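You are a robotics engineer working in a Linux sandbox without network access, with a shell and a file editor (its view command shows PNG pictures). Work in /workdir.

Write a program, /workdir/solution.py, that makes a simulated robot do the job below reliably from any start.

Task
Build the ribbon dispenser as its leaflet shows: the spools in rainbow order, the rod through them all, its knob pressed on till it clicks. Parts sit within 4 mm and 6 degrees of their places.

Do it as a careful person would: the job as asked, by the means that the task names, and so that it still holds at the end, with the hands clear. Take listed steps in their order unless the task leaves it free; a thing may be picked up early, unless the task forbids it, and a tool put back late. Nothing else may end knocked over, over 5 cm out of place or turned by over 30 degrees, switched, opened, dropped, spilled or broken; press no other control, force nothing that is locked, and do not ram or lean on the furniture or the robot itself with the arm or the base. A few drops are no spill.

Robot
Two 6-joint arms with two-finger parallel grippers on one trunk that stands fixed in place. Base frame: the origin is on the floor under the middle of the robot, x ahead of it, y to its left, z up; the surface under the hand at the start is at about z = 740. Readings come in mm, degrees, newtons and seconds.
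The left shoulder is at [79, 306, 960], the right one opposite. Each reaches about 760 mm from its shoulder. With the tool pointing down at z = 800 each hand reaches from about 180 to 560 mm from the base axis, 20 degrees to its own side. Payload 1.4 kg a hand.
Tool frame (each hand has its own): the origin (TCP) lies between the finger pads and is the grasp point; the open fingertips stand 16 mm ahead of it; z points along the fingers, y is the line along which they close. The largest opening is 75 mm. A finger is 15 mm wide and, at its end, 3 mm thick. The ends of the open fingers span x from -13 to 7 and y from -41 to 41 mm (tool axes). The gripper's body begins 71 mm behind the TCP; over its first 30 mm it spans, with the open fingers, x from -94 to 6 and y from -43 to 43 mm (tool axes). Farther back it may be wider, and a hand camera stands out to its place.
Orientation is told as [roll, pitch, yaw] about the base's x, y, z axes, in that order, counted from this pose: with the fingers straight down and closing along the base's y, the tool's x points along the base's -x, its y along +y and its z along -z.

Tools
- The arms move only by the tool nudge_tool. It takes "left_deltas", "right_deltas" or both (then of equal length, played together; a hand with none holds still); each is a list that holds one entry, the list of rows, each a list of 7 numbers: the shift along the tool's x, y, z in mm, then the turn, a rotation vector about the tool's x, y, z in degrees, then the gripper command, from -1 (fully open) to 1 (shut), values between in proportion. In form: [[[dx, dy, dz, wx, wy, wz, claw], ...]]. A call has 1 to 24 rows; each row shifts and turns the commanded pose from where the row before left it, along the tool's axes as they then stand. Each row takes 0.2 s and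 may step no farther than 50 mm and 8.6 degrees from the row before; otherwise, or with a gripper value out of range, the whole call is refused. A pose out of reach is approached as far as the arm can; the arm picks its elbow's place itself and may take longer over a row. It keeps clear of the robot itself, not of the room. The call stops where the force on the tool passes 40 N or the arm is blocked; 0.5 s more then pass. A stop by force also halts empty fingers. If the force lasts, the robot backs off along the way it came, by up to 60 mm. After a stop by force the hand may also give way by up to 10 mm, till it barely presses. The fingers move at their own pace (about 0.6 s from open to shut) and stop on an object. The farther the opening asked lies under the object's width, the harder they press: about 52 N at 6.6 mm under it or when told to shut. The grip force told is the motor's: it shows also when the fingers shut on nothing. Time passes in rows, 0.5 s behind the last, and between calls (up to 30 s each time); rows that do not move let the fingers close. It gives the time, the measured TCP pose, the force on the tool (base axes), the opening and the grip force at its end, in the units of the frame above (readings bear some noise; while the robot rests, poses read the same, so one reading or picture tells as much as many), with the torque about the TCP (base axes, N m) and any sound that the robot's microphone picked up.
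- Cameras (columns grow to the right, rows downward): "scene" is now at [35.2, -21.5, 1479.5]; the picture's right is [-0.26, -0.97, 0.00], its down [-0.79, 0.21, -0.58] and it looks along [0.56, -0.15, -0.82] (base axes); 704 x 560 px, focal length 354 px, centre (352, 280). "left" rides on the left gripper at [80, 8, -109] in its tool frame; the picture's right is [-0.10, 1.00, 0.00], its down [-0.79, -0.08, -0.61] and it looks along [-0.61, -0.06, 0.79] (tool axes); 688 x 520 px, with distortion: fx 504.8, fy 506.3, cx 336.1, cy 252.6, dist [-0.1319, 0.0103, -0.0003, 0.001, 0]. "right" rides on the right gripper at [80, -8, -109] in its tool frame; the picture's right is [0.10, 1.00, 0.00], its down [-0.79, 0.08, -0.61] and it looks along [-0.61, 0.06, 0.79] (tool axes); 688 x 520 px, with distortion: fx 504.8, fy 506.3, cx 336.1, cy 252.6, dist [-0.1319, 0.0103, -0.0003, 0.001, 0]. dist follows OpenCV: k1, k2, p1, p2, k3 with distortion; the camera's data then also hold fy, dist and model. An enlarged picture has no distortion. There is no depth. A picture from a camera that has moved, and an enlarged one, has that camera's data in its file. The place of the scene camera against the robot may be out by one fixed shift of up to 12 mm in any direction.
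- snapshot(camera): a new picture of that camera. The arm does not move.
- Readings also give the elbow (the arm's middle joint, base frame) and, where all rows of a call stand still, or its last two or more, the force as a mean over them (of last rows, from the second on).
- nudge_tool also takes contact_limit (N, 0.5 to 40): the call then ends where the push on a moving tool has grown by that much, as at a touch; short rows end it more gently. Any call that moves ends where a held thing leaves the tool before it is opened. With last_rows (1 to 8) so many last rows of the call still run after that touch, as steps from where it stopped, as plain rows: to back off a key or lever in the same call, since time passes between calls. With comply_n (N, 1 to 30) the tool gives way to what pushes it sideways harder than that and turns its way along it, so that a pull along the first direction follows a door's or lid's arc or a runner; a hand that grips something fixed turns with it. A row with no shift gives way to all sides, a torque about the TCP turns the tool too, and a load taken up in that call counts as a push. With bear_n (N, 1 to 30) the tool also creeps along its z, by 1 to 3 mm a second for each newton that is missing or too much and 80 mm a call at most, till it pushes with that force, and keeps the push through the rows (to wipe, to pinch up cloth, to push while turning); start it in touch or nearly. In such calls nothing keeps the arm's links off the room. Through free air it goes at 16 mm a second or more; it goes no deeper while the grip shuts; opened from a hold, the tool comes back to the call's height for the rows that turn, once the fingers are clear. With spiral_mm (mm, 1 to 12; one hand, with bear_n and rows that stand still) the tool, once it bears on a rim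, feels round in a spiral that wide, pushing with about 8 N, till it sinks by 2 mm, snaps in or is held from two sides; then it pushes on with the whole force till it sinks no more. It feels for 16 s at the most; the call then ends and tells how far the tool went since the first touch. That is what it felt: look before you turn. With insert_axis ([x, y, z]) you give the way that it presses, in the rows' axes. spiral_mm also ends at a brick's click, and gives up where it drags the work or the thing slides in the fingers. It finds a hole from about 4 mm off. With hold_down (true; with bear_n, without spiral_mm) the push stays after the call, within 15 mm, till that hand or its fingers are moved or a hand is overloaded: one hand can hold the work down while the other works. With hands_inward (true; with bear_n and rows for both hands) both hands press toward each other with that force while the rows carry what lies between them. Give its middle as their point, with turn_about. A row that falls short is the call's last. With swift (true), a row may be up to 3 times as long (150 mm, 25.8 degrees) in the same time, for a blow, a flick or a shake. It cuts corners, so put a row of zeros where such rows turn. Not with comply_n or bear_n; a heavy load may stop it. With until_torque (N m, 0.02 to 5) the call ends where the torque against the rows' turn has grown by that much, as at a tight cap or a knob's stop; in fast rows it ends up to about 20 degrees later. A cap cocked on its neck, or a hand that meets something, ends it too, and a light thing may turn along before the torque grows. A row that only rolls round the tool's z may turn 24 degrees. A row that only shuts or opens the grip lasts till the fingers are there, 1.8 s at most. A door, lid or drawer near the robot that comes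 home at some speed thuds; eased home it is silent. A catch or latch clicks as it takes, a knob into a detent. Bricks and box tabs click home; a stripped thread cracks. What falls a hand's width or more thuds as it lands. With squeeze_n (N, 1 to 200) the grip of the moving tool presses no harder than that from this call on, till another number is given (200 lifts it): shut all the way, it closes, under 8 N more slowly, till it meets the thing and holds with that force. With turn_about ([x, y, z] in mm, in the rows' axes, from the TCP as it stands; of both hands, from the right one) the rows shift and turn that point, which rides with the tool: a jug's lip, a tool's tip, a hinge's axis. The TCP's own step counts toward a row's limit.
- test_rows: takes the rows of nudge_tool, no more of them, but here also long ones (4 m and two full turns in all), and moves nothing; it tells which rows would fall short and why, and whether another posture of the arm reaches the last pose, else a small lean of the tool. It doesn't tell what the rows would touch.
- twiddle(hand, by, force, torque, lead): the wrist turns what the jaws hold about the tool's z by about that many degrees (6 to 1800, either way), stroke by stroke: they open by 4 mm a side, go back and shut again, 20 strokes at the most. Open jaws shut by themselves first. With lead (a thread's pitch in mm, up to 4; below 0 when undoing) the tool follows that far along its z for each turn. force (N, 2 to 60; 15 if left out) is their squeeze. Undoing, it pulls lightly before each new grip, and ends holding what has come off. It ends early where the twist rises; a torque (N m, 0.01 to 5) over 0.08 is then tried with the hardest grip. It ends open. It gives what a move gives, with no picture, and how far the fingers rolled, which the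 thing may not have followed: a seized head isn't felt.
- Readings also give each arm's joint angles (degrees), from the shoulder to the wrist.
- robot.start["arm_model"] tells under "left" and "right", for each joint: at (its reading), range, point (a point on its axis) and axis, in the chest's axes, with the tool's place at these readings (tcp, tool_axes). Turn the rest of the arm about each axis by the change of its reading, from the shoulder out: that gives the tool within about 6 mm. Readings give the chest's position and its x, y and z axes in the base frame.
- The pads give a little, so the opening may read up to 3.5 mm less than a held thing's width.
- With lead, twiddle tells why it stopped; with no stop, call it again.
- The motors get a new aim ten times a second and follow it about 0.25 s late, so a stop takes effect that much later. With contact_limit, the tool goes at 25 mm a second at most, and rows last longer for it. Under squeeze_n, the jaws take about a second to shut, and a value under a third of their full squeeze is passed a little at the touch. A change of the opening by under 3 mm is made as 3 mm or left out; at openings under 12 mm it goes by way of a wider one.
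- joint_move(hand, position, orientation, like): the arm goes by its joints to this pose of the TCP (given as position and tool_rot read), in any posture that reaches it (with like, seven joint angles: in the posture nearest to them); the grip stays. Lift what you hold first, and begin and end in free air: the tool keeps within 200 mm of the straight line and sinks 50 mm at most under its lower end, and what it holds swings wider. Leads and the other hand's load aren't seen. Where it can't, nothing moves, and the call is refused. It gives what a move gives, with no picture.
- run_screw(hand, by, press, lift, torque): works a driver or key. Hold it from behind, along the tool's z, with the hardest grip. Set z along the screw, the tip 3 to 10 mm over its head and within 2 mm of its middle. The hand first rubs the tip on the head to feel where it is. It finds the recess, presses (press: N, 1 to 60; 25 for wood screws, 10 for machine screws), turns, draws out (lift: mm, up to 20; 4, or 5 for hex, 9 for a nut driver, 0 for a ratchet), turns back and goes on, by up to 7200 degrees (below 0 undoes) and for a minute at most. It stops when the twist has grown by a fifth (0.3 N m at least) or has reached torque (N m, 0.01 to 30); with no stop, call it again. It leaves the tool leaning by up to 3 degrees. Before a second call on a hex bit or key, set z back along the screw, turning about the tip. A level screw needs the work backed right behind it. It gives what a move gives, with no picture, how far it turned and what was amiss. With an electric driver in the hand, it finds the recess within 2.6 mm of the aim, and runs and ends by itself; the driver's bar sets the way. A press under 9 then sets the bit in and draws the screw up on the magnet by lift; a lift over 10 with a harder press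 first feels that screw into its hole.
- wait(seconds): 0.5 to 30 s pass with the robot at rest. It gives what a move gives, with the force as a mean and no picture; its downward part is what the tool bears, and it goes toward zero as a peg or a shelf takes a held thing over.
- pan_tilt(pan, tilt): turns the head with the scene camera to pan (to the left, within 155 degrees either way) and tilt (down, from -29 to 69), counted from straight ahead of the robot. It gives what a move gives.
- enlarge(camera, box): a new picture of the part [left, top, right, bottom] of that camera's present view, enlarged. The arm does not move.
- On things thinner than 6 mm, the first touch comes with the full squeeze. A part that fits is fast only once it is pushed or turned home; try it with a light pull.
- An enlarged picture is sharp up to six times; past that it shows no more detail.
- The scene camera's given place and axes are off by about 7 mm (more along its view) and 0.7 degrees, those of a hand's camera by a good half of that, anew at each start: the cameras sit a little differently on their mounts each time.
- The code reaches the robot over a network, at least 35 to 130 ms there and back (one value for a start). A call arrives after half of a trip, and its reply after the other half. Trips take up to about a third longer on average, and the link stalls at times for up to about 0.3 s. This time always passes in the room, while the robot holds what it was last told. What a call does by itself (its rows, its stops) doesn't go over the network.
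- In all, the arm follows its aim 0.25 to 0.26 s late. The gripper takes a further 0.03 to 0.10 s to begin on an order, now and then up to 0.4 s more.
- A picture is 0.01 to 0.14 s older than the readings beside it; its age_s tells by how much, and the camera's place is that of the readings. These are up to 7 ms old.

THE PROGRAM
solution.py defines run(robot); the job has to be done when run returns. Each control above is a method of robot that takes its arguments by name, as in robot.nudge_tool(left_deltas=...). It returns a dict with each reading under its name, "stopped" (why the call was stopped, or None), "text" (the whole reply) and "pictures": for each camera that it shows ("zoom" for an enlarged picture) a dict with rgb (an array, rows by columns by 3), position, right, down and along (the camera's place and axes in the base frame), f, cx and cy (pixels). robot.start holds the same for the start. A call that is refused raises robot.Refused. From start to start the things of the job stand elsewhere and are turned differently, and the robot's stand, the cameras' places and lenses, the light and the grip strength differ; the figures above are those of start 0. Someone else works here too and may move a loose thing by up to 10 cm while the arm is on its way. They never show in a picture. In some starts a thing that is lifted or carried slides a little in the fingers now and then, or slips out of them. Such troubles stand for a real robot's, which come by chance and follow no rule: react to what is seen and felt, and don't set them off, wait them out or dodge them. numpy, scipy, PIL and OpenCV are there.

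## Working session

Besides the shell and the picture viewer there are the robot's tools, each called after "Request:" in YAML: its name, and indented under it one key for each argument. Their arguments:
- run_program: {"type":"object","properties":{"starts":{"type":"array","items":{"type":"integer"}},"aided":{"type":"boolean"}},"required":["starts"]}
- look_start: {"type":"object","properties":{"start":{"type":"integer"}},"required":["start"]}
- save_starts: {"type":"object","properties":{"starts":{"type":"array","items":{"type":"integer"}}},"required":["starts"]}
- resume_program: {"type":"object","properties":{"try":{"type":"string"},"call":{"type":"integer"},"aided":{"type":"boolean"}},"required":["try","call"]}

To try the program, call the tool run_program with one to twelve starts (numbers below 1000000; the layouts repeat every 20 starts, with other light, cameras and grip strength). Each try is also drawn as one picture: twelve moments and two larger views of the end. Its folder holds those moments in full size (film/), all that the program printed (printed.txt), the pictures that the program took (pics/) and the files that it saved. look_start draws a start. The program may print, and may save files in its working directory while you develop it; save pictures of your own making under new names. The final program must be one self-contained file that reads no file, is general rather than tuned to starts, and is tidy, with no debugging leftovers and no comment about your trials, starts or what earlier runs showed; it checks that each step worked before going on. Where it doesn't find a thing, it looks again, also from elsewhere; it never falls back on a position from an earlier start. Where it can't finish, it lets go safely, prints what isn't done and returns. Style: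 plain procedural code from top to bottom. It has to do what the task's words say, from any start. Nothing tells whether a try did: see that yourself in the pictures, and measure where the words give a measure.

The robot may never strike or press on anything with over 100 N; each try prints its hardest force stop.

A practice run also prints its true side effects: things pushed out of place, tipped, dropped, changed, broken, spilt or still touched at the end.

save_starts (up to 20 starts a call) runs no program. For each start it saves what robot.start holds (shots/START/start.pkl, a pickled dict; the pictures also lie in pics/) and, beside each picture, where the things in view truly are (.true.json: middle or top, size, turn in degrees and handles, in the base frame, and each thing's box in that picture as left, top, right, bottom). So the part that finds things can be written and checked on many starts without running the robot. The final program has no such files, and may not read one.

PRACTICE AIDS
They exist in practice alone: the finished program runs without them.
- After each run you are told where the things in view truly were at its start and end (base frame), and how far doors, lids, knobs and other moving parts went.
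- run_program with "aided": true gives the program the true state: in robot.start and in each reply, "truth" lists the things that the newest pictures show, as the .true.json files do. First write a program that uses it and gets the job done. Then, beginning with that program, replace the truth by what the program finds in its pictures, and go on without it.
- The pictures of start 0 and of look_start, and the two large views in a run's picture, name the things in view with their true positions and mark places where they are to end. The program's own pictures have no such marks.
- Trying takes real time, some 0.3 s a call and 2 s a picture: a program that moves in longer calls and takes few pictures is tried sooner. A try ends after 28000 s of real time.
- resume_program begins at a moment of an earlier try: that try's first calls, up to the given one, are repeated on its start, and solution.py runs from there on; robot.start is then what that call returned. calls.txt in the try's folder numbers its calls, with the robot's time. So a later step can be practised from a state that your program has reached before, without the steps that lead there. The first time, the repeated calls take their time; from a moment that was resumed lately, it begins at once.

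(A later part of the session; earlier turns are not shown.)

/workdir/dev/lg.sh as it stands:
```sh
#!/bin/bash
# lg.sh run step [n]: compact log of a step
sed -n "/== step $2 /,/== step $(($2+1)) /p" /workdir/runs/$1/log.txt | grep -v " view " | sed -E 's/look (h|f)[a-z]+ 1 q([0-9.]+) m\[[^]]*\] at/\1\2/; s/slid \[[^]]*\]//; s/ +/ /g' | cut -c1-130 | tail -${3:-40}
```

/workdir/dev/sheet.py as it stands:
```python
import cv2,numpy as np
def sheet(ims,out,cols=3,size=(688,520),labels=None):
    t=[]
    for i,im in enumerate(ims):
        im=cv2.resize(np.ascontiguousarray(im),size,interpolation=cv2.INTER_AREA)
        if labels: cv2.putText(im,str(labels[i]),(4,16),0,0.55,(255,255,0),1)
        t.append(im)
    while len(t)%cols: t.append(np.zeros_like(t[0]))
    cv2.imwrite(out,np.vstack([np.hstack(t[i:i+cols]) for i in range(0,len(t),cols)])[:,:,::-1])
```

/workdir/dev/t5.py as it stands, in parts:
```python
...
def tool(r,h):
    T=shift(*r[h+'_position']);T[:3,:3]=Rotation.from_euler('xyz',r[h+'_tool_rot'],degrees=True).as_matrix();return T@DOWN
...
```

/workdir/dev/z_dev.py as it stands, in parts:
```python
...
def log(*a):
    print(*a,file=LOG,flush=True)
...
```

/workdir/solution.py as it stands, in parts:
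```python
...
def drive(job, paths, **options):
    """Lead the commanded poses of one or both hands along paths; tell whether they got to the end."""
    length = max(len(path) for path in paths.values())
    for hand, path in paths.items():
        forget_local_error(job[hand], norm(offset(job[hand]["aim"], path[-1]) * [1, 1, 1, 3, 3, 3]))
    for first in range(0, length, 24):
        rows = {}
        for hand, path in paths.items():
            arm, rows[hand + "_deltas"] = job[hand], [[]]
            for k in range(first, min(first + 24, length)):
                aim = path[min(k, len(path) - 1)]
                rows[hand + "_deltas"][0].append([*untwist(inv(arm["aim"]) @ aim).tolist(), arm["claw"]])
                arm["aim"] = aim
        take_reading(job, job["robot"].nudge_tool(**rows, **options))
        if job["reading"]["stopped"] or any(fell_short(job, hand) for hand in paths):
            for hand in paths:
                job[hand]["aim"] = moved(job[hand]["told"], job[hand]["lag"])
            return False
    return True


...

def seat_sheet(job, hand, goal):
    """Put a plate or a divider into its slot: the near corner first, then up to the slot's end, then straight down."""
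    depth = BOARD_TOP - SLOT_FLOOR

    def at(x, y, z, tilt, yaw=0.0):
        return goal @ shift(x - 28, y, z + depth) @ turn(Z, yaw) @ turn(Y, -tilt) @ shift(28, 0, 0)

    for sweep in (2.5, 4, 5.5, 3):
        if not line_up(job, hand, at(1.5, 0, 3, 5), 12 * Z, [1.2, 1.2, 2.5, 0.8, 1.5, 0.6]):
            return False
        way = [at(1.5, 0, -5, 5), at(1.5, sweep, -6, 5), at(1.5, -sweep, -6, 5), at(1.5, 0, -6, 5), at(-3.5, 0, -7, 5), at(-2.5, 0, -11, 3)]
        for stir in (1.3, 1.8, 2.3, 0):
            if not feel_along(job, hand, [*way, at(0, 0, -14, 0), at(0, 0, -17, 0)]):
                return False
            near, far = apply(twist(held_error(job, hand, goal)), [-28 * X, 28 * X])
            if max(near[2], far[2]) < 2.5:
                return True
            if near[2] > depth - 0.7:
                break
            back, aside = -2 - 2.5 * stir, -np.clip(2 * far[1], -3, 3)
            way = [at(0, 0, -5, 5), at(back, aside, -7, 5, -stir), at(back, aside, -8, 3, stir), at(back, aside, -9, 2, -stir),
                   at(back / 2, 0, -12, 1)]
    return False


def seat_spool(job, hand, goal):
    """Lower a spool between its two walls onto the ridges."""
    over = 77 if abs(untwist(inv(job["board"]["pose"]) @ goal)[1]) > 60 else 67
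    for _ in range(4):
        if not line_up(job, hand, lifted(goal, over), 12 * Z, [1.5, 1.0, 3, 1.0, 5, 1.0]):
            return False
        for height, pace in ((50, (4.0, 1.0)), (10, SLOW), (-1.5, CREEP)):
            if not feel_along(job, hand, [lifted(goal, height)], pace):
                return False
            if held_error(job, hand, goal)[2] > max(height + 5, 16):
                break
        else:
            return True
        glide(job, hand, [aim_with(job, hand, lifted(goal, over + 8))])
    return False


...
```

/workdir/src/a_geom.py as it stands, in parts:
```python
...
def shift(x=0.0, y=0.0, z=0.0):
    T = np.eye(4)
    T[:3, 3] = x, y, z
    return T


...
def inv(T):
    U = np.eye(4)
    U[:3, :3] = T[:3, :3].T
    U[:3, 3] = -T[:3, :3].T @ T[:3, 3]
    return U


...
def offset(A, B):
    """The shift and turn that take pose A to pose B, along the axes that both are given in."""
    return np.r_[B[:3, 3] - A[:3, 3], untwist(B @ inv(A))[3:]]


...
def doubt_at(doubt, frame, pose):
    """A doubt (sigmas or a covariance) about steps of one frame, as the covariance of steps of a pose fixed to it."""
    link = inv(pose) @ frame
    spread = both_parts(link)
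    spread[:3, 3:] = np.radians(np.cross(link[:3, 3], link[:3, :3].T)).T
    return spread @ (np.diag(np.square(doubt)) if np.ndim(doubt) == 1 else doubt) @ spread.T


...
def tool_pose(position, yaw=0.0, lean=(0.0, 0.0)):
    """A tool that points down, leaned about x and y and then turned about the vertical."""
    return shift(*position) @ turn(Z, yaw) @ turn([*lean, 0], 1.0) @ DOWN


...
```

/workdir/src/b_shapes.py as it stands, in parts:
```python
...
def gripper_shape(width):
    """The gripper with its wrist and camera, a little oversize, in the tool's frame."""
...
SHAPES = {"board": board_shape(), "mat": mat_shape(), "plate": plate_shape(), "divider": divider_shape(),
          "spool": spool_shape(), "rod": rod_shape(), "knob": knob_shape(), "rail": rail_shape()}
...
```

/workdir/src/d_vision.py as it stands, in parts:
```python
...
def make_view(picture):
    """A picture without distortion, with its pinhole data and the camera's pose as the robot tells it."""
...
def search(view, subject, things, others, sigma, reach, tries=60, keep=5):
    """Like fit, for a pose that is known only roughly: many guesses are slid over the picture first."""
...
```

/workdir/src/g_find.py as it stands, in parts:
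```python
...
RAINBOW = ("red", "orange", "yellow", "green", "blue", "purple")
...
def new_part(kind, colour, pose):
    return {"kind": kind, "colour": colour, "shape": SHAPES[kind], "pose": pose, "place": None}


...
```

View /workdir/pics/a.png

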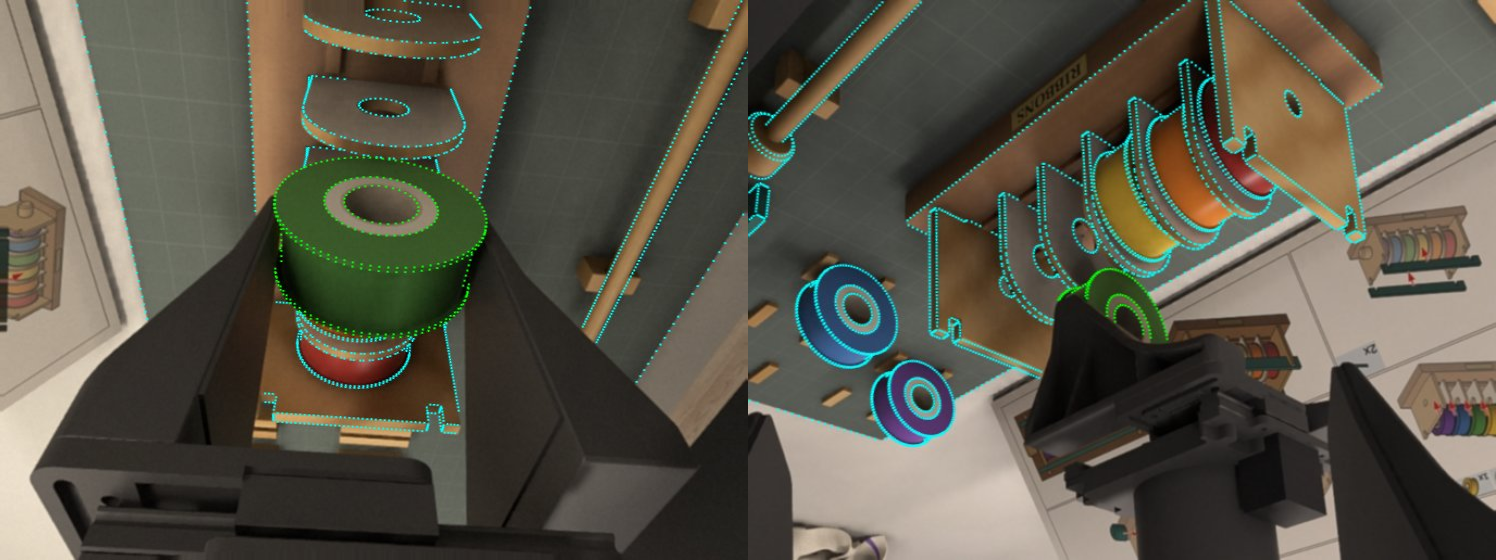

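```bash
cd /workdir; python3 -c "
import sys;sys.path.insert(0,'dev')
from sheet import *
ims=[cv2.imread(f'runs/022_start61/v{k:04d}.jpg')[:,:,::-1] for k in (257,258)]
sheet(ims,'pics/a.png',2,(748,560))"; grep -E "^(25[0-9]) " runs/022_start61/trace.txt | cut -d'|' -f2; ls runs/020_start64 | grep -v -E "jpg|pkl"; grep -h "take right red" runs/019*/log.txt runs/020*/log.txt runs/022*/log.txt
```

```text
 [369.3 50.4 880.1][-0.9 -37.1 92.7]F[-1.3 0.2 0.2]w55.3 g57.8 
 [370.9 52.1 880.2][-1.0 -37.1 92.4]F[-0.9 0.9 1.3]w55.3 g57.8 
 [371.5 56.7 863.2][-1.7 -38.8 93.3]F[1.0 0.7 4.2]w55.3 g58.3 
 [367.8 49.7 881.1][0.1 -36.8 92.2]F[-1.7 -1.1 -1.9]w55.3 g57.8 
calls.txt
film
film.png
log.txt
pics
printed.txt
solution.py
trace.txt
  #269 take right red spool cost 2.5 [-30 -278 36 90 35 0] -> [0 67 56 90 35 -0]
  #308 take right red spool cost 2.6 [-30 -262 36 -90 -35 -0] -> [-1 66 56 90 35 0]
  #267 take right red spool cost 2.6 [-30 -278 36 90 35 0] -> [0 67 56 90 35 -0]
  #235 take right red spool cost 2.6 [-30 -278 36 90 35 0] -> [0 67 56 90 35 -0]
  #310 take right red spool cost 2.6 [-30 -262 36 -90 -35 -0] -> [0 67 56 90 35 -0]
  #352 take right red spool cost 2.5 [-30 -261 35 -90 -40 -0] -> [-1 66 55 90 40 0]
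  #252 take right red spool cost 2.9 [-30 -278 36 90 35 0] -> [0 67 56 90 35 -0]
  #232 take right red spool cost 3.2 [-30 -278 36 90 -0 -35] -> [0 67 56 90 0 -35]
  #250 take right red spool cost 2.6 [-30 -261 35 -90 0 -40] -> [0 66 55 90 0 -40]
  #258 take right red spool cost 11.8 [-30 -265 38 -90 0 -35] -> [-5 70 57 100 -32 -32]
  #225 take right red spool cost 4.0 [-31 -277 36 92 -5 -40] -> [-1 68 56 92 -5 -40]
  #288 take right red spool cost 2.7 [-30 -263 36 -90 0 -40] -> [0 68 56 90 0 -40]
  #227 take right red spool cost 3.0 [-30 -278 36 90 -0 -35] -> [0 67 56 90 0 -35]
  #233 take right red spool cost 2.8 [-30 -261 35 -90 0 -40] -> [0 66 55 90 0 -40]
  #242 take right red spool cost 2.6 [-30 -263 36 -90 -0 -40] -> [0 68 56 90 0 -40]
  #243 take right red spool cost 3.4 [-29 -262 36 -88 -5 -35] -> [0 67 56 90 0 -35]
  #266 take right red spool cost 2.6 [-30 -263 36 -90 -0 -40] -> [0 68 56 90 0 -40]
  #225 take right red spool cost 2.6 [-30 -278 36 90 0 -35] -> [0 67 56 90 0 -35]
  #222 take right red spool cost 3.0 [-30 -278 36 90 0 -35] -> [0 67 56 90 0 -35]
  #263 take right red spool cost 2.7 [-30 -263 36 -90 -0 -40] -> [0 68 56 90 0 -40]
  #244 take right red spool cost 4.0 [-30 -277 36 90 0 -40] -> [-1 68 56 92 -5 -40]
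  #236 take right red spool cost 2.5 [-30 -261 35 -90 0 -40] -> [0 66 55 90 0 -40]
  #225 take right red spool cost 3.4 [-30 -278 36 90 0 -35] -> [0 67 56 90 0 -35]
  #290 take right red spool cost 2.5 [-30 -262 36 -90 0 -35] -> [0 67 56 90 0 -35]
  #341 take right red spool cost 8.7 [-1 68 57 90 0 -39] -> [-1 68 56 92 -5 -40]
  #363 take right red spool cost 21.0 [-3 75 60 104 -21 -32] -> [-3 69 57 97 -22 -38]
```

View /workdir/pics/a.png

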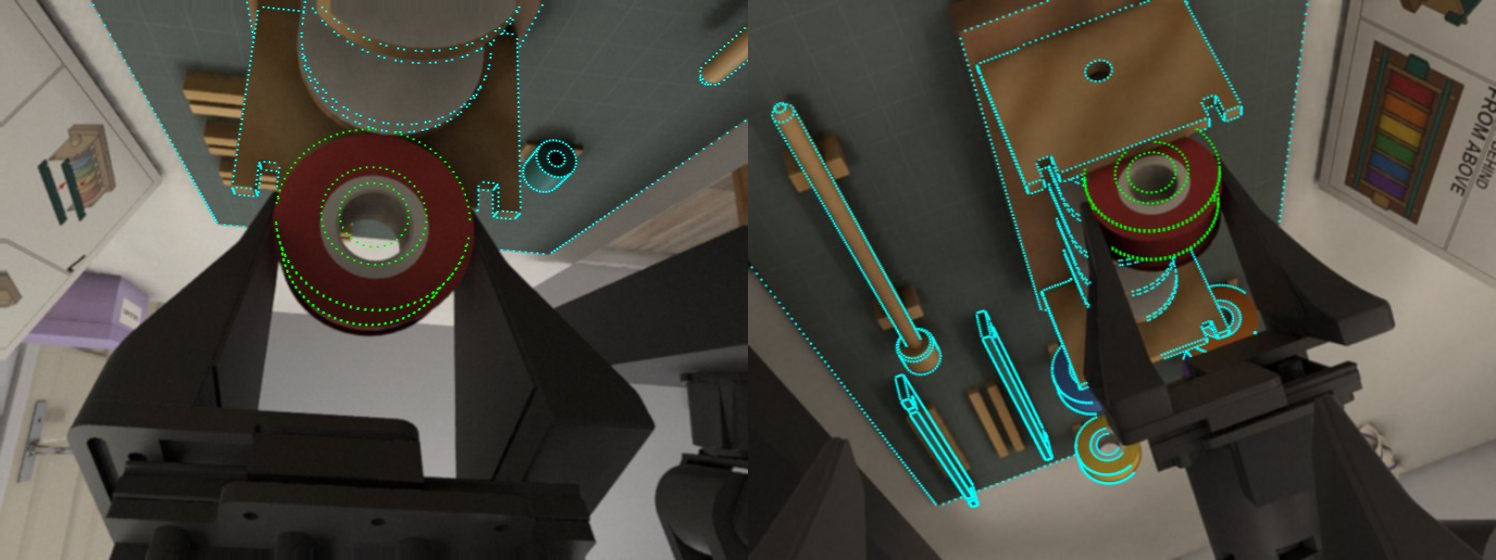

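```bash
cd /workdir; python3 - <<'E'
import re
s=open('runs/020_start64/solution.py').read()
for n in ('look_at','take','seat_spool','seat_sheet','line_up','fell_short'):
    i=s.index('def '+n+'(');j=s.index('\n\n\n',i);print(s[i:j]);print()
print(re.findall(r'.*DOUBT.*',s))
E
ls runs/022_start61/pics | head -5; ls runs/022_start61/pics | wc -l; sed -n '/== step 7 /,/== step 8 /p' runs/020_start35/log.txt | grep "look held" | cut -c1-170
```

```text
def look_at(job, hand, part, watched=False):
    """Measure a part, held or standing, with the hand's camera and perhaps the other's. Tell whether it was seen."""
    views = [hand_view(job, hand)]
    if watched and job[OTHER[hand]]["watching"]:
        views.append(hand_view(job, OTHER[hand], (middle_of(part) + (0, 0, BOARD_TOP)) / 2))
    views = views[:1] + [view for view in views[1:] if min(view["match"], views[0]["match"]) > 0.45]
    others = [thing for thing in standing(job) + hand_things(job, "left") + hand_things(job, "right") if thing is not part]
    held, tool, prior = job[hand]["held"] is part, tool_now(job, hand), part["pose"]
    doubt = doubt_at(GRIP_DOUBT, tool, prior) if held else resting_doubt(part, 1.5, 1.5)
    result = fit(views, part, [part], others, doubt)
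    if result["match"] < 0.65:
        first, part["pose"] = part["pose"], prior
        search(views[-1], part, [part], others, 9 * doubt, 50, 40, 4)
        second = fit(views, part, [part], others, 9 * doubt, prior)
        part["pose"], result = (part["pose"], second) if second["match"] > result["match"] + 0.05 else (first, result)
    part["quality"] = result["match"] * min(result["count"] / 15, 1)
    if part["quality"] < 0.45:
        part["pose"] = prior
        return False
    if held:
        job[hand]["grasp"] = inv(tool) @ part["pose"]
    return True

def take(job, part, plan):
    """Look at a part, close the fingers on it and tell whether they hold it."""
    hand, grasp, arm = plan["hand"], plan["grasp"], job[plan["hand"]]
    part["pose"] = plan["start"]
    stand_by(job, OTHER[hand], [lifted(plan[end] @ grasp, height) for end in ("start", "goal") for height in (0, 100)])
    arm["claw"] = 1 - min(GRIP_WIDTH[part["kind"]] + 14, 75) / 37.5
    if not go_over(job, hand, lifted(part["pose"] @ grasp, 50)) or not look_at(job, hand, part):
        return False
    slack = np.array([1.8, 1, 1.8, 1, 1, 1]) if GRIP_WIDTH[part["kind"]] < 10 else 1.0
    for height, tolerance in ((25, 1.3 * slack), (0, 2.0 * slack)):
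        for _ in range(3):
            target = lifted(part["pose"] @ grasp, height)
            arrived = run_in(job, hand, aim_for(job, hand, target), 12 * Z) if height else travel(job, {hand: [target]}, SLOW)
            if not arrived or not look_at(job, hand, part):
                return False
            error = np.abs(untwist(inv(lifted(part["pose"] @ grasp, height)) @ tool_now(job, hand)))
            if np.all(error < tolerance):
                break
        if np.any(error > 4.5 * slack):
            return False
    set_opening(job, hand, 0)
    if not grips(job, hand, part):
        return False
    look_at(job, hand, part)
    arm["held"], arm["grasp"] = part, inv(tool_now(job, hand)) @ part["pose"]
    return True

def seat_spool(job, hand, goal):
    """Lower a spool between its two walls onto the ridges."""
    over = 77 if abs(untwist(inv(job["board"]["pose"]) @ goal)[1]) > 60 else 67
    for _ in range(4):
        if not line_up(job, hand, lifted(goal, over), 12 * Z, [1.5, 1.0, 3, 1.0, 5, 1.0]):
            return False
        for height, pace in ((50, (4.0, 1.0)), (10, SLOW), (-1.5, CREEP)):
            if not feel_along(job, hand, [lifted(goal, height)], pace):
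                return False
            if held_error(job, hand, goal)[2] > max(height + 5, 16):
                break
        else:
            return True
        glide(job, hand, [aim_with(job, hand, lifted(goal, over + 8))])
    return False

def seat_sheet(job, hand, goal):
    """Put a plate or a divider into its slot: the near corner first, then up to the slot's end, then straight down."""
    def at(x, y, z, tilt):
        return goal @ shift(x - 28, y, z + BOARD_TOP - SLOT_FLOOR) @ turn(Y, -tilt) @ shift(28, 0, 0)

    for attempt in range(4):
        sweep, back = 2.5 + attempt, 4.5 + 2 * attempt
        way = [at(1.5, 0, -5, 5), at(1.5, sweep, -6, 5), at(1.5, -sweep, -6, 5), at(1.5, 0, -6, 5), at(-back, 0, -6, 5),
               at(1 - back, attempt, -9, 4), at(2 - back, -attempt, -11, 3), at(0, 0, -14, 0), at(0, 0, -17, 0)]
        if not line_up(job, hand, at(1.5, 0, 3, 5), 12 * Z, [1.2, 1.2, 2.5, 0.8, 1.5, 0.6]) or not feel_along(job, hand, way):
            return False
        if held_error(job, hand, goal)[2] < 2:
            return True
    return False

def line_up(job, hand, target, away, tolerance):
    """Bring the held part to a pose in free air, by sight."""
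    part = job[hand]["held"]
    for _ in range(5):
        arrived = run_in(job, hand, aim_with(job, hand, target), away)
        if not holding(job, hand) or not look_at(job, hand, part, True) or not arrived:
            return False
        error = np.abs(offset(part["pose"], target) / tolerance).max()
        if error < 1:
            break
    return error < 4

def fell_short(job, hand):
    """Whether the tool is farther behind its aim than the push on it explains."""
    gap = trail(job, hand)
    push = max(0, -gap[:3] @ job["reading"][hand + "_ft_force"] / max(norm(gap[:3]), 1e-6))
    return norm(gap[:3]) > 12 + 5 * push or norm(gap[3:]) > 5 + 1.5 * norm(job["reading"][hand + "_ft_force"])

['GRIP_DOUBT = [1.5, 0.7, 1.5, 1.0, 1.5, 1.0]', '    doubt = doubt_at(GRIP_DOUBT, tool, prior) if held else resting_doubt(part, 1.5, 1.5)']
000_left.json
000_left.png
000_right.json
000_right.png
000_scene.json
384
   #245 look held 1 q0.83 m[0.79 0.76] at [-2.3 72.9 135.4 0.3 0.3 0.8] slid [-0.5 0.1 0.4 -0.5 -0.2 -0.7] w55.2 F[-1 -2 0]
   #248 look held 1 q0.77 m[0.78 0.74] at [-2.5 77.3 125.8 -0.3 -0.0 0.9] slid [-0.2 0.0 0.2 -0.2 0.2 -0.3] w55.2 F[2 1 0]
   #251 look held 1 q0.81 m[0.80 0.74] at [0.3 75.3 124.4 -0.1 -0.1 -0.6] slid [0.1 -0.0 -0.1 0.2 -0.1 0.3] w55.2 F[-0 0 1]
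   #254 look held 1 q0.86 m[0.82 0.72] at [-0.2 74.9 97.7 -0.1 -0.4 -0.5] slid [0.1 -0.0 -0.1 0.4 -0.1 0.5] w55.2 F[1 1 1]
   #257 look held 1 q0.80 m[0.72 0.73] at [0.4 76.4 57.9 0.6 -0.1 -0.3] slid [-0.0 0.1 -0.1 0.3 -0.3 0.5] w55.2 F[-0 0 1]
   #260 look held 1 q0.72 m[0.73 0.71] at [0.3 76.2 47.7 0.1 -0.2 0.1] slid [-0.0 0.0 0.6 -0.0 0.2 -0.0] w55.2 F[-1 -2 0]
```

```bash
cd /workdir; cat dev/t14.py dev/lib.py; ls runs/022_start61/pics | sed -n '200,212p'; sed -n '250,260p' runs/022_start61/calls.txt | cut -c1-120; cat runs/022_start61/pics/$(ls runs/022_start61/pics | sed -n '201p') | head -c 700
```

```text
import sys;sys.path.insert(0,'/workdir/dev')
from lib import *
def load(run,k):
    _,_,st,job=pickle.load(open(f'/workdir/runs/{run}/ck{k:02d}.pkl','rb'))
    for p in job['parts']+[job['board']]: p['shape']=SHAPES[p['kind']]
    return job
if __name__=='__main__':
    job=load('020_start70',6)
    print(untwist(job['board']['pose']))
    for p in job['parts']:
        if p['kind'] in('divider','plate'): print(p['kind'],untwist(p['pose']),p['place'] is not None,p['quality'])
import glob,pickle,json,sys,time
for f in sorted(glob.glob('/workdir/src/[a-y]_*.py')): exec(compile(open(f).read(),f,'exec'))
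from sheet import sheet
np.set_printoptions(precision=2,suppress=True,linewidth=200)
def overlay(view,things,others=(),scale=1,col=(0,255,0),im=None):
    if im is None: im=cv2.resize(np.clip(view['rgb'],0,255).astype(np.uint8),None,fx=scale,fy=scale,interpolation=cv2.INTER_CUBIC)
    p,t,l=visible_edges(view,things,others)
    px,n=edge_pixels(view,p,t)
    for (u,v),ll in zip((px+.5)*scale-.5,l): cv2.circle(im,(int(u*16),int(v*16)),10,(255,0,255) if ll else col,-1,cv2.LINE_AA,4)
    return im
def tool_of(r,h):
    T=shift(*r[h+'_position']);T[:3,:3]=Rotation.from_euler('xyz',r[h+'_tool_rot'],degrees=True).as_matrix();return T@DOWN
def kit0():
    T=lambda k,x,y,z:dict(kind=k,shape=SHAPES[k],pose=shift(x,y,z))
    return [T('board',0,0,0),T('mat',-35,0,0)]+[T('plate',25,y,0) for y in (360,315)]+[T('divider',x,y,0) for x,y in ((70,260),(70,215),(70,170),(-25,260),(-25,215))]+[T('spool',x,y,28) for x in (-30,70) for y in (-200,-270,-340)]+[T('rod',-135,-9,16),T('rail',-110,-265,0),T('rail',-160,-265,0),T('knob',-110,200,12)]
def origin(s):
    c=json.load(open(f'/workdir/shots/{s%20}/pics/000_scene.true.json'))['things'][0]['centre'];return np.array([c[0]-25,c[1]-360,746])
MOUNT0={"left":twist([80.1,7.9,-108.9,-28.45,-31.35,91.78]),"right":twist([80.1,-7.9,-108.7,-30.56,-27.70,81.11])}
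223_zoom.png
225_left.json
225_left.png
228_left.json
228_left.png
230_left.json
230_left.png
232_left.json
232_left.png
235_zoom.json
235_zoom.png
237_left.json
237_left.png
250 345.7 s nudge_tool
251 345.8 s snapshot
252 346.0 s enlarge
253 348.2 s nudge_tool
254 348.2 s snapshot
255 348.5 s enlarge
256 350.8 s nudge_tool
257 350.9 s snapshot
258 351.1 s enlarge
259 353.4 s nudge_tool
260 355.1 s nudge_tool
{"position": [335.5, 249.6, 960.0], "right": [0.1441, 0.9889, 0.0355], "down": [0.6347, -0.1199, 0.7633], "along": [0.7591, -0.0874, -0.645], "f": 504.8, "cx": 336.1, "cy": 252.6, "fy": 506.3, "dist": [-0.1319, 0.0103, -0.0003, 0.001, 0], "model": "radial", "age_s": 0.025}
```

```bash
cd /workdir; cat >> dev/lib.py <<'E'
def pic(run,n):
    f=glob.glob(f'/workdir/runs/{run}/pics/{n:03d}_*.png')[0];d=json.load(open(f[:-3]+'json'));d['rgb']=cv2.imread(f)[:,:,::-1];return d
def load(run,k):
    _,_,st,job=pickle.load(open(f'/workdir/runs/{run}/ck{k:02d}.pkl','rb'))
    for p in job['parts']+[job['board']]: p['shape']=SHAPES[p['kind']]
    return job
E
cat > dev/t16.py <<'E'
import sys;sys.path.insert(0,'/workdir/dev')
from lib import *
import re
for run in sys.argv[1:]:
    job=load(run,1);L=open(f'runs/{run}/log.txt').read().splitlines();cur=None
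    for l in L:
        m=re.match(r'\s+#\d+ take (\w+) (\w+) (\w+) cost \S+ \[(.*?)\] -> \[(.*?)\]',l)
        if m: cur=m if m[3]=='spool' else None;n=0
        m=re.match(r'\s+#(\d+) look held . q(\S+) m\[(.*?)\]',l)
        if m and cur and n<1:
            n+=1;hand=cur[1];k=int(m[1])-(len(m[3].split())-1);v=make_view(pic(run,k));v['pose']=job[hand]['mount']
            t=np.array(cur[5].split(),float);tool=tool_pose(t[:3],t[3],t[4:]);goal=shift(0,75-30*RAINBOW.index(cur[2]),48)
            p=new_part('spool',cur[2],inv(tool)@goal);prior=p['pose'];g=[{'shape':gripper_shape(55),'pose':np.eye(4)}]
            r=search(v,p,[p],g,doubt_at([3,1,3,4,4,4],np.eye(4),prior),30,40,4)
            print(run[-2:],cur[2],t[3:],m[2],round(r['match'],2),offset(goal,tool@p['pose']).round(1))
E
python3 dev/t16.py 022_start61 022_start51 022_start90 022_start45 022_start48 022_start27 022_start58
```

```text
61 red [ 90.   0. -35.] 0.68 0.27 [-3.9  5.2 -5.9  2.8  6.   2.4]
51 red [ 92.  -5. -40.] 0.82 0.33 [-0.2 -0.6  3.  -0.1 -0.4  1.2]Traceback (most recent call last):
  File "/workdir/dev/t16.py", line 11, in <module>
    n+=1;hand=cur[1];k=int(m[1])-(len(m[3].split())-1);v=make_view(pic(run,k));v['pose']=job[hand]['mount']
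                                                                   ~~~^^^^^^^
  File "/workdir/dev/lib.py", line 20, in pic
    f=glob.glob(f'/workdir/runs/{run}/pics/{n:03d}_*.png')[0];d=json.load(open(f[:-3]+'json'));d['rgb']=cv2.imread(f)[:,:,::-1];return d
      ~~~~~~~~~~~~~~~~~~~~~~~~~~~~~~~~~~~~~~~~~~~~~~~~~~~~^^^
IndexError: list index out of range
```

```bash
cd /workdir; ls runs/022_start61/pics/*.png | xargs -n1 basename | head -20 | tr '\n' ' '; echo; ls runs/022_start61/pics/*.png | xargs -n1 basename | tail -8 | tr '\n' ' '; echo; grep -c -E "snapshot|enlarge" runs/022_start61/calls.txt; head -16 runs/022_start61/calls.txt | tr '\n' ';'
```

```text
000_left.png 000_right.png 000_scene.png 001_left.png 002_right.png 006_scene.png 007_zoom.png 008_zoom.png 011_left.png 013_left.png 017_left.png 020_right.png 022_right.png 026_right.png 029_left.png 031_left.png 033_left.png 036_left.png 039_zoom.png 042_left.png 
380_right.png 381_zoom.png 383_right.png 384_zoom.png 386_right.png 387_zoom.png 389_right.png 390_zoom.png 
189
1 0.1 s snapshot;2 0.3 s snapshot;3 4.2 s nudge_tool;4 5.3 s pan_tilt;5 5.3 s snapshot;6 6.0 s enlarge;7 6.1 s enlarge;8 20.2 s nudge_tool;9 20.3 s snapshot;10 24.6 s nudge_tool;11 24.7 s snapshot;12 30.5 s nudge_tool;13 31.5 s nudge_tool;14 31.6 s snapshot;15 37.5 s nudge_tool;16 37.6 s snapshot;xargs: basename: terminated by signal 13
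```

```bash
cd /workdir; python3 - <<'E'
s=open('dev/lib.py').read()
s=s.replace("f=glob.glob(f'/workdir/runs/{run}/pics/{n:03d}_*.png')[0];","""C=[int(l.split()[0]) for l in open(f'/workdir/runs/{run}/calls.txt') if l.split()[-1] in('snapshot','enlarge')]
    F=sorted(glob.glob(f'/workdir/runs/{run}/pics/*.png'),key=lambda f:int(f.split('/')[-1].split('_')[0]))[3:]
    f=F[C.index(n)];""")
open('dev/lib.py','w').write(s)
E
python3 dev/t16.py 022_start61 022_start51 022_start90 022_start45 022_start48 022_start27 022_start58
```

```text
61 red [ 90.   0. -35.] 0.68 0.89 [-0.1 -3.   3.6 -3.5  0.1  0.4]
51 red [ 92.  -5. -40.] 0.82 0.87 [-0.5  1.   0.7 -0.3  0.7  0.3]
90 red [ 90.   0. -35.] 0.87 0.93 [-0.2 -0.4  2.2  0.2  0.3  0.1]
90 red [ 97. -22. -38.] 0.65 0.92 [ 0.9  5.1 -0.9 10.4  0.  -2.1]
45 red [ 90.   0. -35.] 0.86 0.91 [-0.1  0.4  1.6 -0.2  0.1  0.3]
45 orange [ 90.   0. -20.] 0.88 0.88 [ 0.   0.3  2.6 -0.4 -0.   0.4]
45 yellow [90.  0. -5.] 0.83 0.81 [-0.  -1.1  0.8 -0.1  0.1  0. ]
45 green [90.  0.  0.] 0.85 0.83 [-0.  -0.1  0.4  0.1  0.   0. ]
48 red [ 90.   0. -40.] 0.80 0.9 [ 0.   0.4  1.2 -0.  -0.   0.1]
48 orange [ 90.   0. -20.] 0.72 0.89 [-0.1  0.7  2.3  0.2  0.1  0.3]
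48 yellow [ 91.  -5. -30.] 0.77 0.89 [-0.7  0.   2.6 -0.4  0.7 -0.4]
48 green [ 91.  -5. -25.] 0.76 0.88 [-0.6  1.3  1.6 -0.   0.7 -0. ]
48 blue [ 91.  -5. -30.] 0.79 0.89 [-0.5  0.9  0.7 -0.7  0.7 -0.1]
48 purple [90.  0. -5.] 0.71 0.8 [-0.  -0.4  0.3 -0.   0.1  0.3]
27 red [ 90.   0. -35.] 0.76 0.91 [-0.1 -0.1  1.5 -0.2  0.2  0.1]
27 orange [ 91.  -5. -25.] 0.72 0.87 [-0.6  0.7  1.7 -0.4  0.8 -0.1]
27 yellow [ 90.   0. -20.] 0.68 0.85 [-0.   0.5  1.1  0.   0.1 -0.1]
27 green [ 90.   0. -25.] 0.70 0.86 [-0.1  0.1  1.8 -0.3  0.2 -0.2]
27 blue [ 90.   0. -35.] 0.74 0.88 [-0.1  0.6 -0.3 -0.2  0.1  0.1]
27 purple [90.  0. -5.] 0.69 0.81 [-0.1 -0.2  2.3  0.2  0.2 -0.1]
58 red [ 90.   0. -40.] 0.86 0.88 [ 0.   1.1  1.3  0.9 -0.1  0.1]
58 orange [ 90.   0. -25.] 0.87 0.88 [-0.   1.1  1.1 -0.8  0.   0. ]
58 yellow [90.  0.  0.] 0.75 0.8 [ 0.1  0.1  0.9  0.1 -0.1  0.4]
58 green [ 91.  -5. -30.] 0.87 0.88 [-0.5  0.   0.5 -0.2  0.6  0. ]
58 blue [ 90.   0. -35.] 0.89 0.89 [-0.  -0.3  1.7 -0.1 -0.   0.3]
58 purple [90.  0. -5.] 0.80 0.81 [ 0.  -1.6  2.3 -0.3 -0.1  0.2]
```

```bash
cd /workdir; sed -i 's/if m and cur and n<1:/if m and cur and n<int(os.environ.get("N",1)) and cur[2]==os.environ.get("C",cur[2]):/; s/^import re/import re,os/' dev/t16.py; N=12 python3 dev/t16.py 022_start61 022_start51; N=7 python3 dev/t16.py 022_start90 | head -7; sed -n '/== step 7 /,/== step 8 /p' runs/022_start61/log.txt | grep "look held" | cut -c1-170 | head -6; dev/lg.sh 022_start51 7 100 | head -24
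```

```text
61 red [ 90.   0. -35.] 0.68 0.89 [-0.1 -3.   3.6 -3.5  0.1  0.4]
61 red [ 90.   0. -35.] 0.80 0.89 [-0.1 -3.1  3.7 -3.6  0.1  0.4]
61 red [ 90.   0. -35.] 0.79 0.9 [-0.1 -3.1  3.7 -3.6  0.1  0.4]
61 red [ 90.   0. -35.] 0.82 0.89 [-0.1 -3.1  3.7 -3.6  0.1  0.4]
61 red [ 90.   0. -35.] 0.74 0.89 [-0.1 -3.2  3.7 -3.6  0.1  0.4]
61 red [ 90.   0. -35.] 0.84 0.9 [-0.1 -3.1  3.7 -3.6  0.1  0.4]
61 red [ 90.   0. -35.] 0.83 0.9 [-0.1 -3.1  3.7 -3.6  0.1  0.4]
61 red [ 90.   0. -35.] 0.83 0.89 [-0.1 -3.2  3.7 -3.6  0.1  0.4]
61 red [ 90.   0. -35.] 0.82 0.9 [-0.1 -3.1  3.7 -3.5  0.1  0.4]
61 red [ 90.   0. -35.] 0.82 0.89 [-0.1 -3.1  3.7 -3.5  0.1  0.4]
61 red [ 90.   0. -35.] 0.80 0.89 [-0.1 -6.   4.   0.6  0.1  0.4]
61 red [ 90.   0. -35.] 0.80 0.9 [-0.1 -6.   4.   0.6  0.1  0.4]
51 red [ 92.  -5. -40.] 0.82 0.87 [-0.5  1.   0.7 -0.3  0.7  0.3]
51 red [ 92.  -5. -40.] 0.78 0.87 [-0.5  0.8  0.7 -0.4  0.7  0.4]
51 red [ 92.  -5. -40.] 0.82 0.88 [-0.5  0.8  0.7 -0.3  0.7  0.4]
51 red [ 92.  -5. -40.] 0.82 0.88 [-0.5  0.9  0.7 -0.2  0.7  0.3]
51 red [ 92.  -5. -40.] 0.84 0.88 [-0.5  0.9  0.7 -0.3  0.7  0.4]
51 red [ 92.  -5. -40.] 0.81 0.87 [-0.5  0.7  0.8 -0.4  0.7  0.5]
51 red [ 92.  -5. -40.] 0.61 0.87 [-0.5  0.8  0.7 -0.4  0.7  0.4]
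51 red [ 92.  -5. -40.] 0.79 0.88 [-0.5  0.8  0.7 -0.3  0.7  0.4]
51 red [ 92.  -5. -40.] 0.82 0.87 [-0.5  1.   0.7 -0.2  0.7  0.3]
51 red [ 92.  -5. -40.] 0.81 0.88 [-0.5  0.8  0.7 -0.3  0.7  0.4]
51 red [ 92.  -5. -40.] 0.85 0.88 [-0.5  0.9  0.7 -0.3  0.7  0.4]
51 red [ 92.  -5. -40.] 0.83 0.88 [-0.5  0.9  0.7 -0.3  0.7  0.4]
90 red [ 90.   0. -35.] 0.87 0.93 [-0.2 -0.4  2.2  0.2  0.3  0.1]
90 red [ 90.   0. -35.] 0.87 0.93 [-0.2 -0.4  2.2  0.2  0.2  0.1]
90 red [ 90.   0. -35.] 0.87 0.92 [-0.2 -0.4  2.2  0.2  0.3  0.1]
90 red [ 90.   0. -35.] 0.87 0.93 [-0.2 -0.4  2.2  0.2  0.3  0.1]
90 red [ 90.   0. -35.] 0.85 0.85 [-0.2 -0.4  2.2  0.2  0.3  0.1]
90 red [ 90.   0. -35.] 0.79 0.42 [-0.1 -0.8  2.5 -1.   0.1 -0. ]
90 red [ 90.   0. -35.] 0.72 0.28 [-0.9 -4.8  4.6 -5.6  1.2  1.2]
   #246 look held 1 q0.68 m[0.76 0.75] at [1.5 68.6 133.4 -0.4 0.1 -0.3] slid [0.0 -0.0 0.0 0.0 0.0 0.0] w55.3 F[-4 -4 -1]
   #249 look held 1 q0.80 m[0.76 0.73] at [-2.8 77.2 123.4 0.0 0.1 0.3] slid [0.0 0.0 0.0 0.0 0.0 0.0] w55.3 F[-1 -1 0]
   #252 look held 1 q0.79 m[0.76 0.73] at [-0.5 73.7 121.8 0.1 0.1 0.2] slid [0.0 -0.0 -0.0 0.0 0.0 0.0] w55.3 F[-1 0 0]
   #255 look held 1 q0.82 m[0.76 0.73] at [1.0 75.1 122.1 0.2 0.1 -0.1] slid [-0.0 -0.0 0.0 0.0 -0.0 0.0] w55.3 F[-1 1 1]
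   #258 look held 1 q0.74 m[0.67 0.72] at [2.0 80.0 105.6 2.0 -0.5 0.2] slid [0.0 -0.0 0.0 0.0 0.0 -0.0] w55.3 F[1 1 4]
   #262 look held 1 q0.84 m[0.74 0.73] at [-1.3 73.7 119.7 -0.0 0.1 0.2] slid [0.0 -0.0 0.0 0.0 0.0 0.0] w55.3 F[-5 -4 1]
== step 7 at call 244 clock 323.9 real 516
 #244 take right red spool cost 4.0 [-30 -277 36 90 0 -40] -> [-1 68 56 92 -5 -40]
 #247 f0.82 [-29.9 -269.4 27.4 -0.3 0.0 0.1] tool [-8.8 6.4 69.2] w69.0 F[-0 -0 0]
 #249 f0.89 [-29.9 -269.8 27.7 -0.5 0.0 0.1] tool [-0.1 6.1 32.3] w69.0 F[1 -0 0]
 #251 f0.90 [-29.9 -269.7 27.6 -0.5 0.0 0.1] tool [-0.8 8.2 34.8] w69.0 F[0 0 -1]
 #253 f0.90 [-29.9 -269.8 27.6 -0.5 0.0 0.1] tool [0.9 7.5 32.6] w69.0 F[5 -2 -0]
 #255 f0.84 [-30.0 -271.4 28.0 -0.1 -0.0 -0.0] tool [-0.2 6.3 8.8] w69.0 F[-0 -0 1]
 BOARD [-0.35 0.36 0.00 0.00 0.00 -0.03]
 #261 h0.82 [-2.3 70.0 137.7 0.2 -0.0 -0.3] w55.3 F[-2 -1 -1]
 #264 h0.78 [-3.1 77.6 124.5 -0.6 0.1 -0.1] w55.3 F[0 -1 1]
 #267 h0.82 [-2.0 74.2 121.4 -0.3 -0.0 0.2] w55.3 F[-2 -1 0]
 #270 h0.82 [-0.1 75.8 126.6 0.4 -0.2 0.1] w55.3 F[1 1 0]
 #271 SHORT right[521 54 871 91 -4 -43]->[518 46 849 90 -1 -40]
 WHY every row is in reach
 #274 h0.84 [2.2 82.1 119.3 2.9 -1.3 0.8] w55.3 F[-6 -4 4]
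 #276 SHORT right[518 42 864 90 -2 -38]->[518 46 875 90 -1 -40]
 WHY every row is in reach
 #279 h0.81 [-1.8 69.1 109.6 -2.2 0.4 -0.4] w55.3 F[10 6 1]
 #282 h0.61 [-0.7 72.5 118.3 -0.5 0.3 -0.3] w55.3 F[10 5 1]
 #285 h0.79 [-3.1 74.1 122.4 -0.7 0.3 0.1] w55.3 F[0 1 1]
 #288 h0.82 [1.0 75.0 129.4 0.6 -0.4 0.1] w55.3 F[1 1 1]
 #291 h0.81 [-0.2 74.1 123.6 -0.2 -0.1 -0.2] w55.3 F[8 4 0]
 #294 h0.85 [2.0 82.6 119.1 3.2 -1.1 1.1] w55.3 F[3 2 6]
 #298 h0.83 [-1.0 74.6 124.6 -0.2 -0.5 0.1] w55.3 F[0 0 -0]
```

```bash
cd /workdir; grep -E "^(32[2-9]|33[0-3]) " runs/022_start90/trace.txt | cut -d'|' -f2; python3 -c "
import sys;sys.path.insert(0,'dev')
from lib import *
ims=[pic('022_start90',k)['rgb'] for k in (326,327,332,333)]
sheet(ims,'pics/a.png',2,(688,520))"
```

```text
 [471.2 -52.9 809.9][0.6 -35.7 90.0]F[0.9 0.3 1.0]w55.2 g59.6 
 [471.7 -52.6 802.8][0.5 -35.9 90.1]F[0.9 0.3 1.2]w55.2 g59.7 
 [472.0 -53.0 803.0][0.5 -36.0 90.1]F[-2.6 -0.8 -0.9]w55.2 g59.5 
 [473.0 -53.9 802.7][0.2 -36.0 90.2]F[-1.2 0.5 0.2]w63.1 g0.0 
 [470.6 -54.8 813.8][1.2 -36.0 89.6]F[-4.8 -1.4 -0.5]w63.1 g0.0 
 [471.8 -54.4 841.0][1.0 -36.0 89.7]F[-1.0 -0.4 -1.1]w63.1 g0.1 
```

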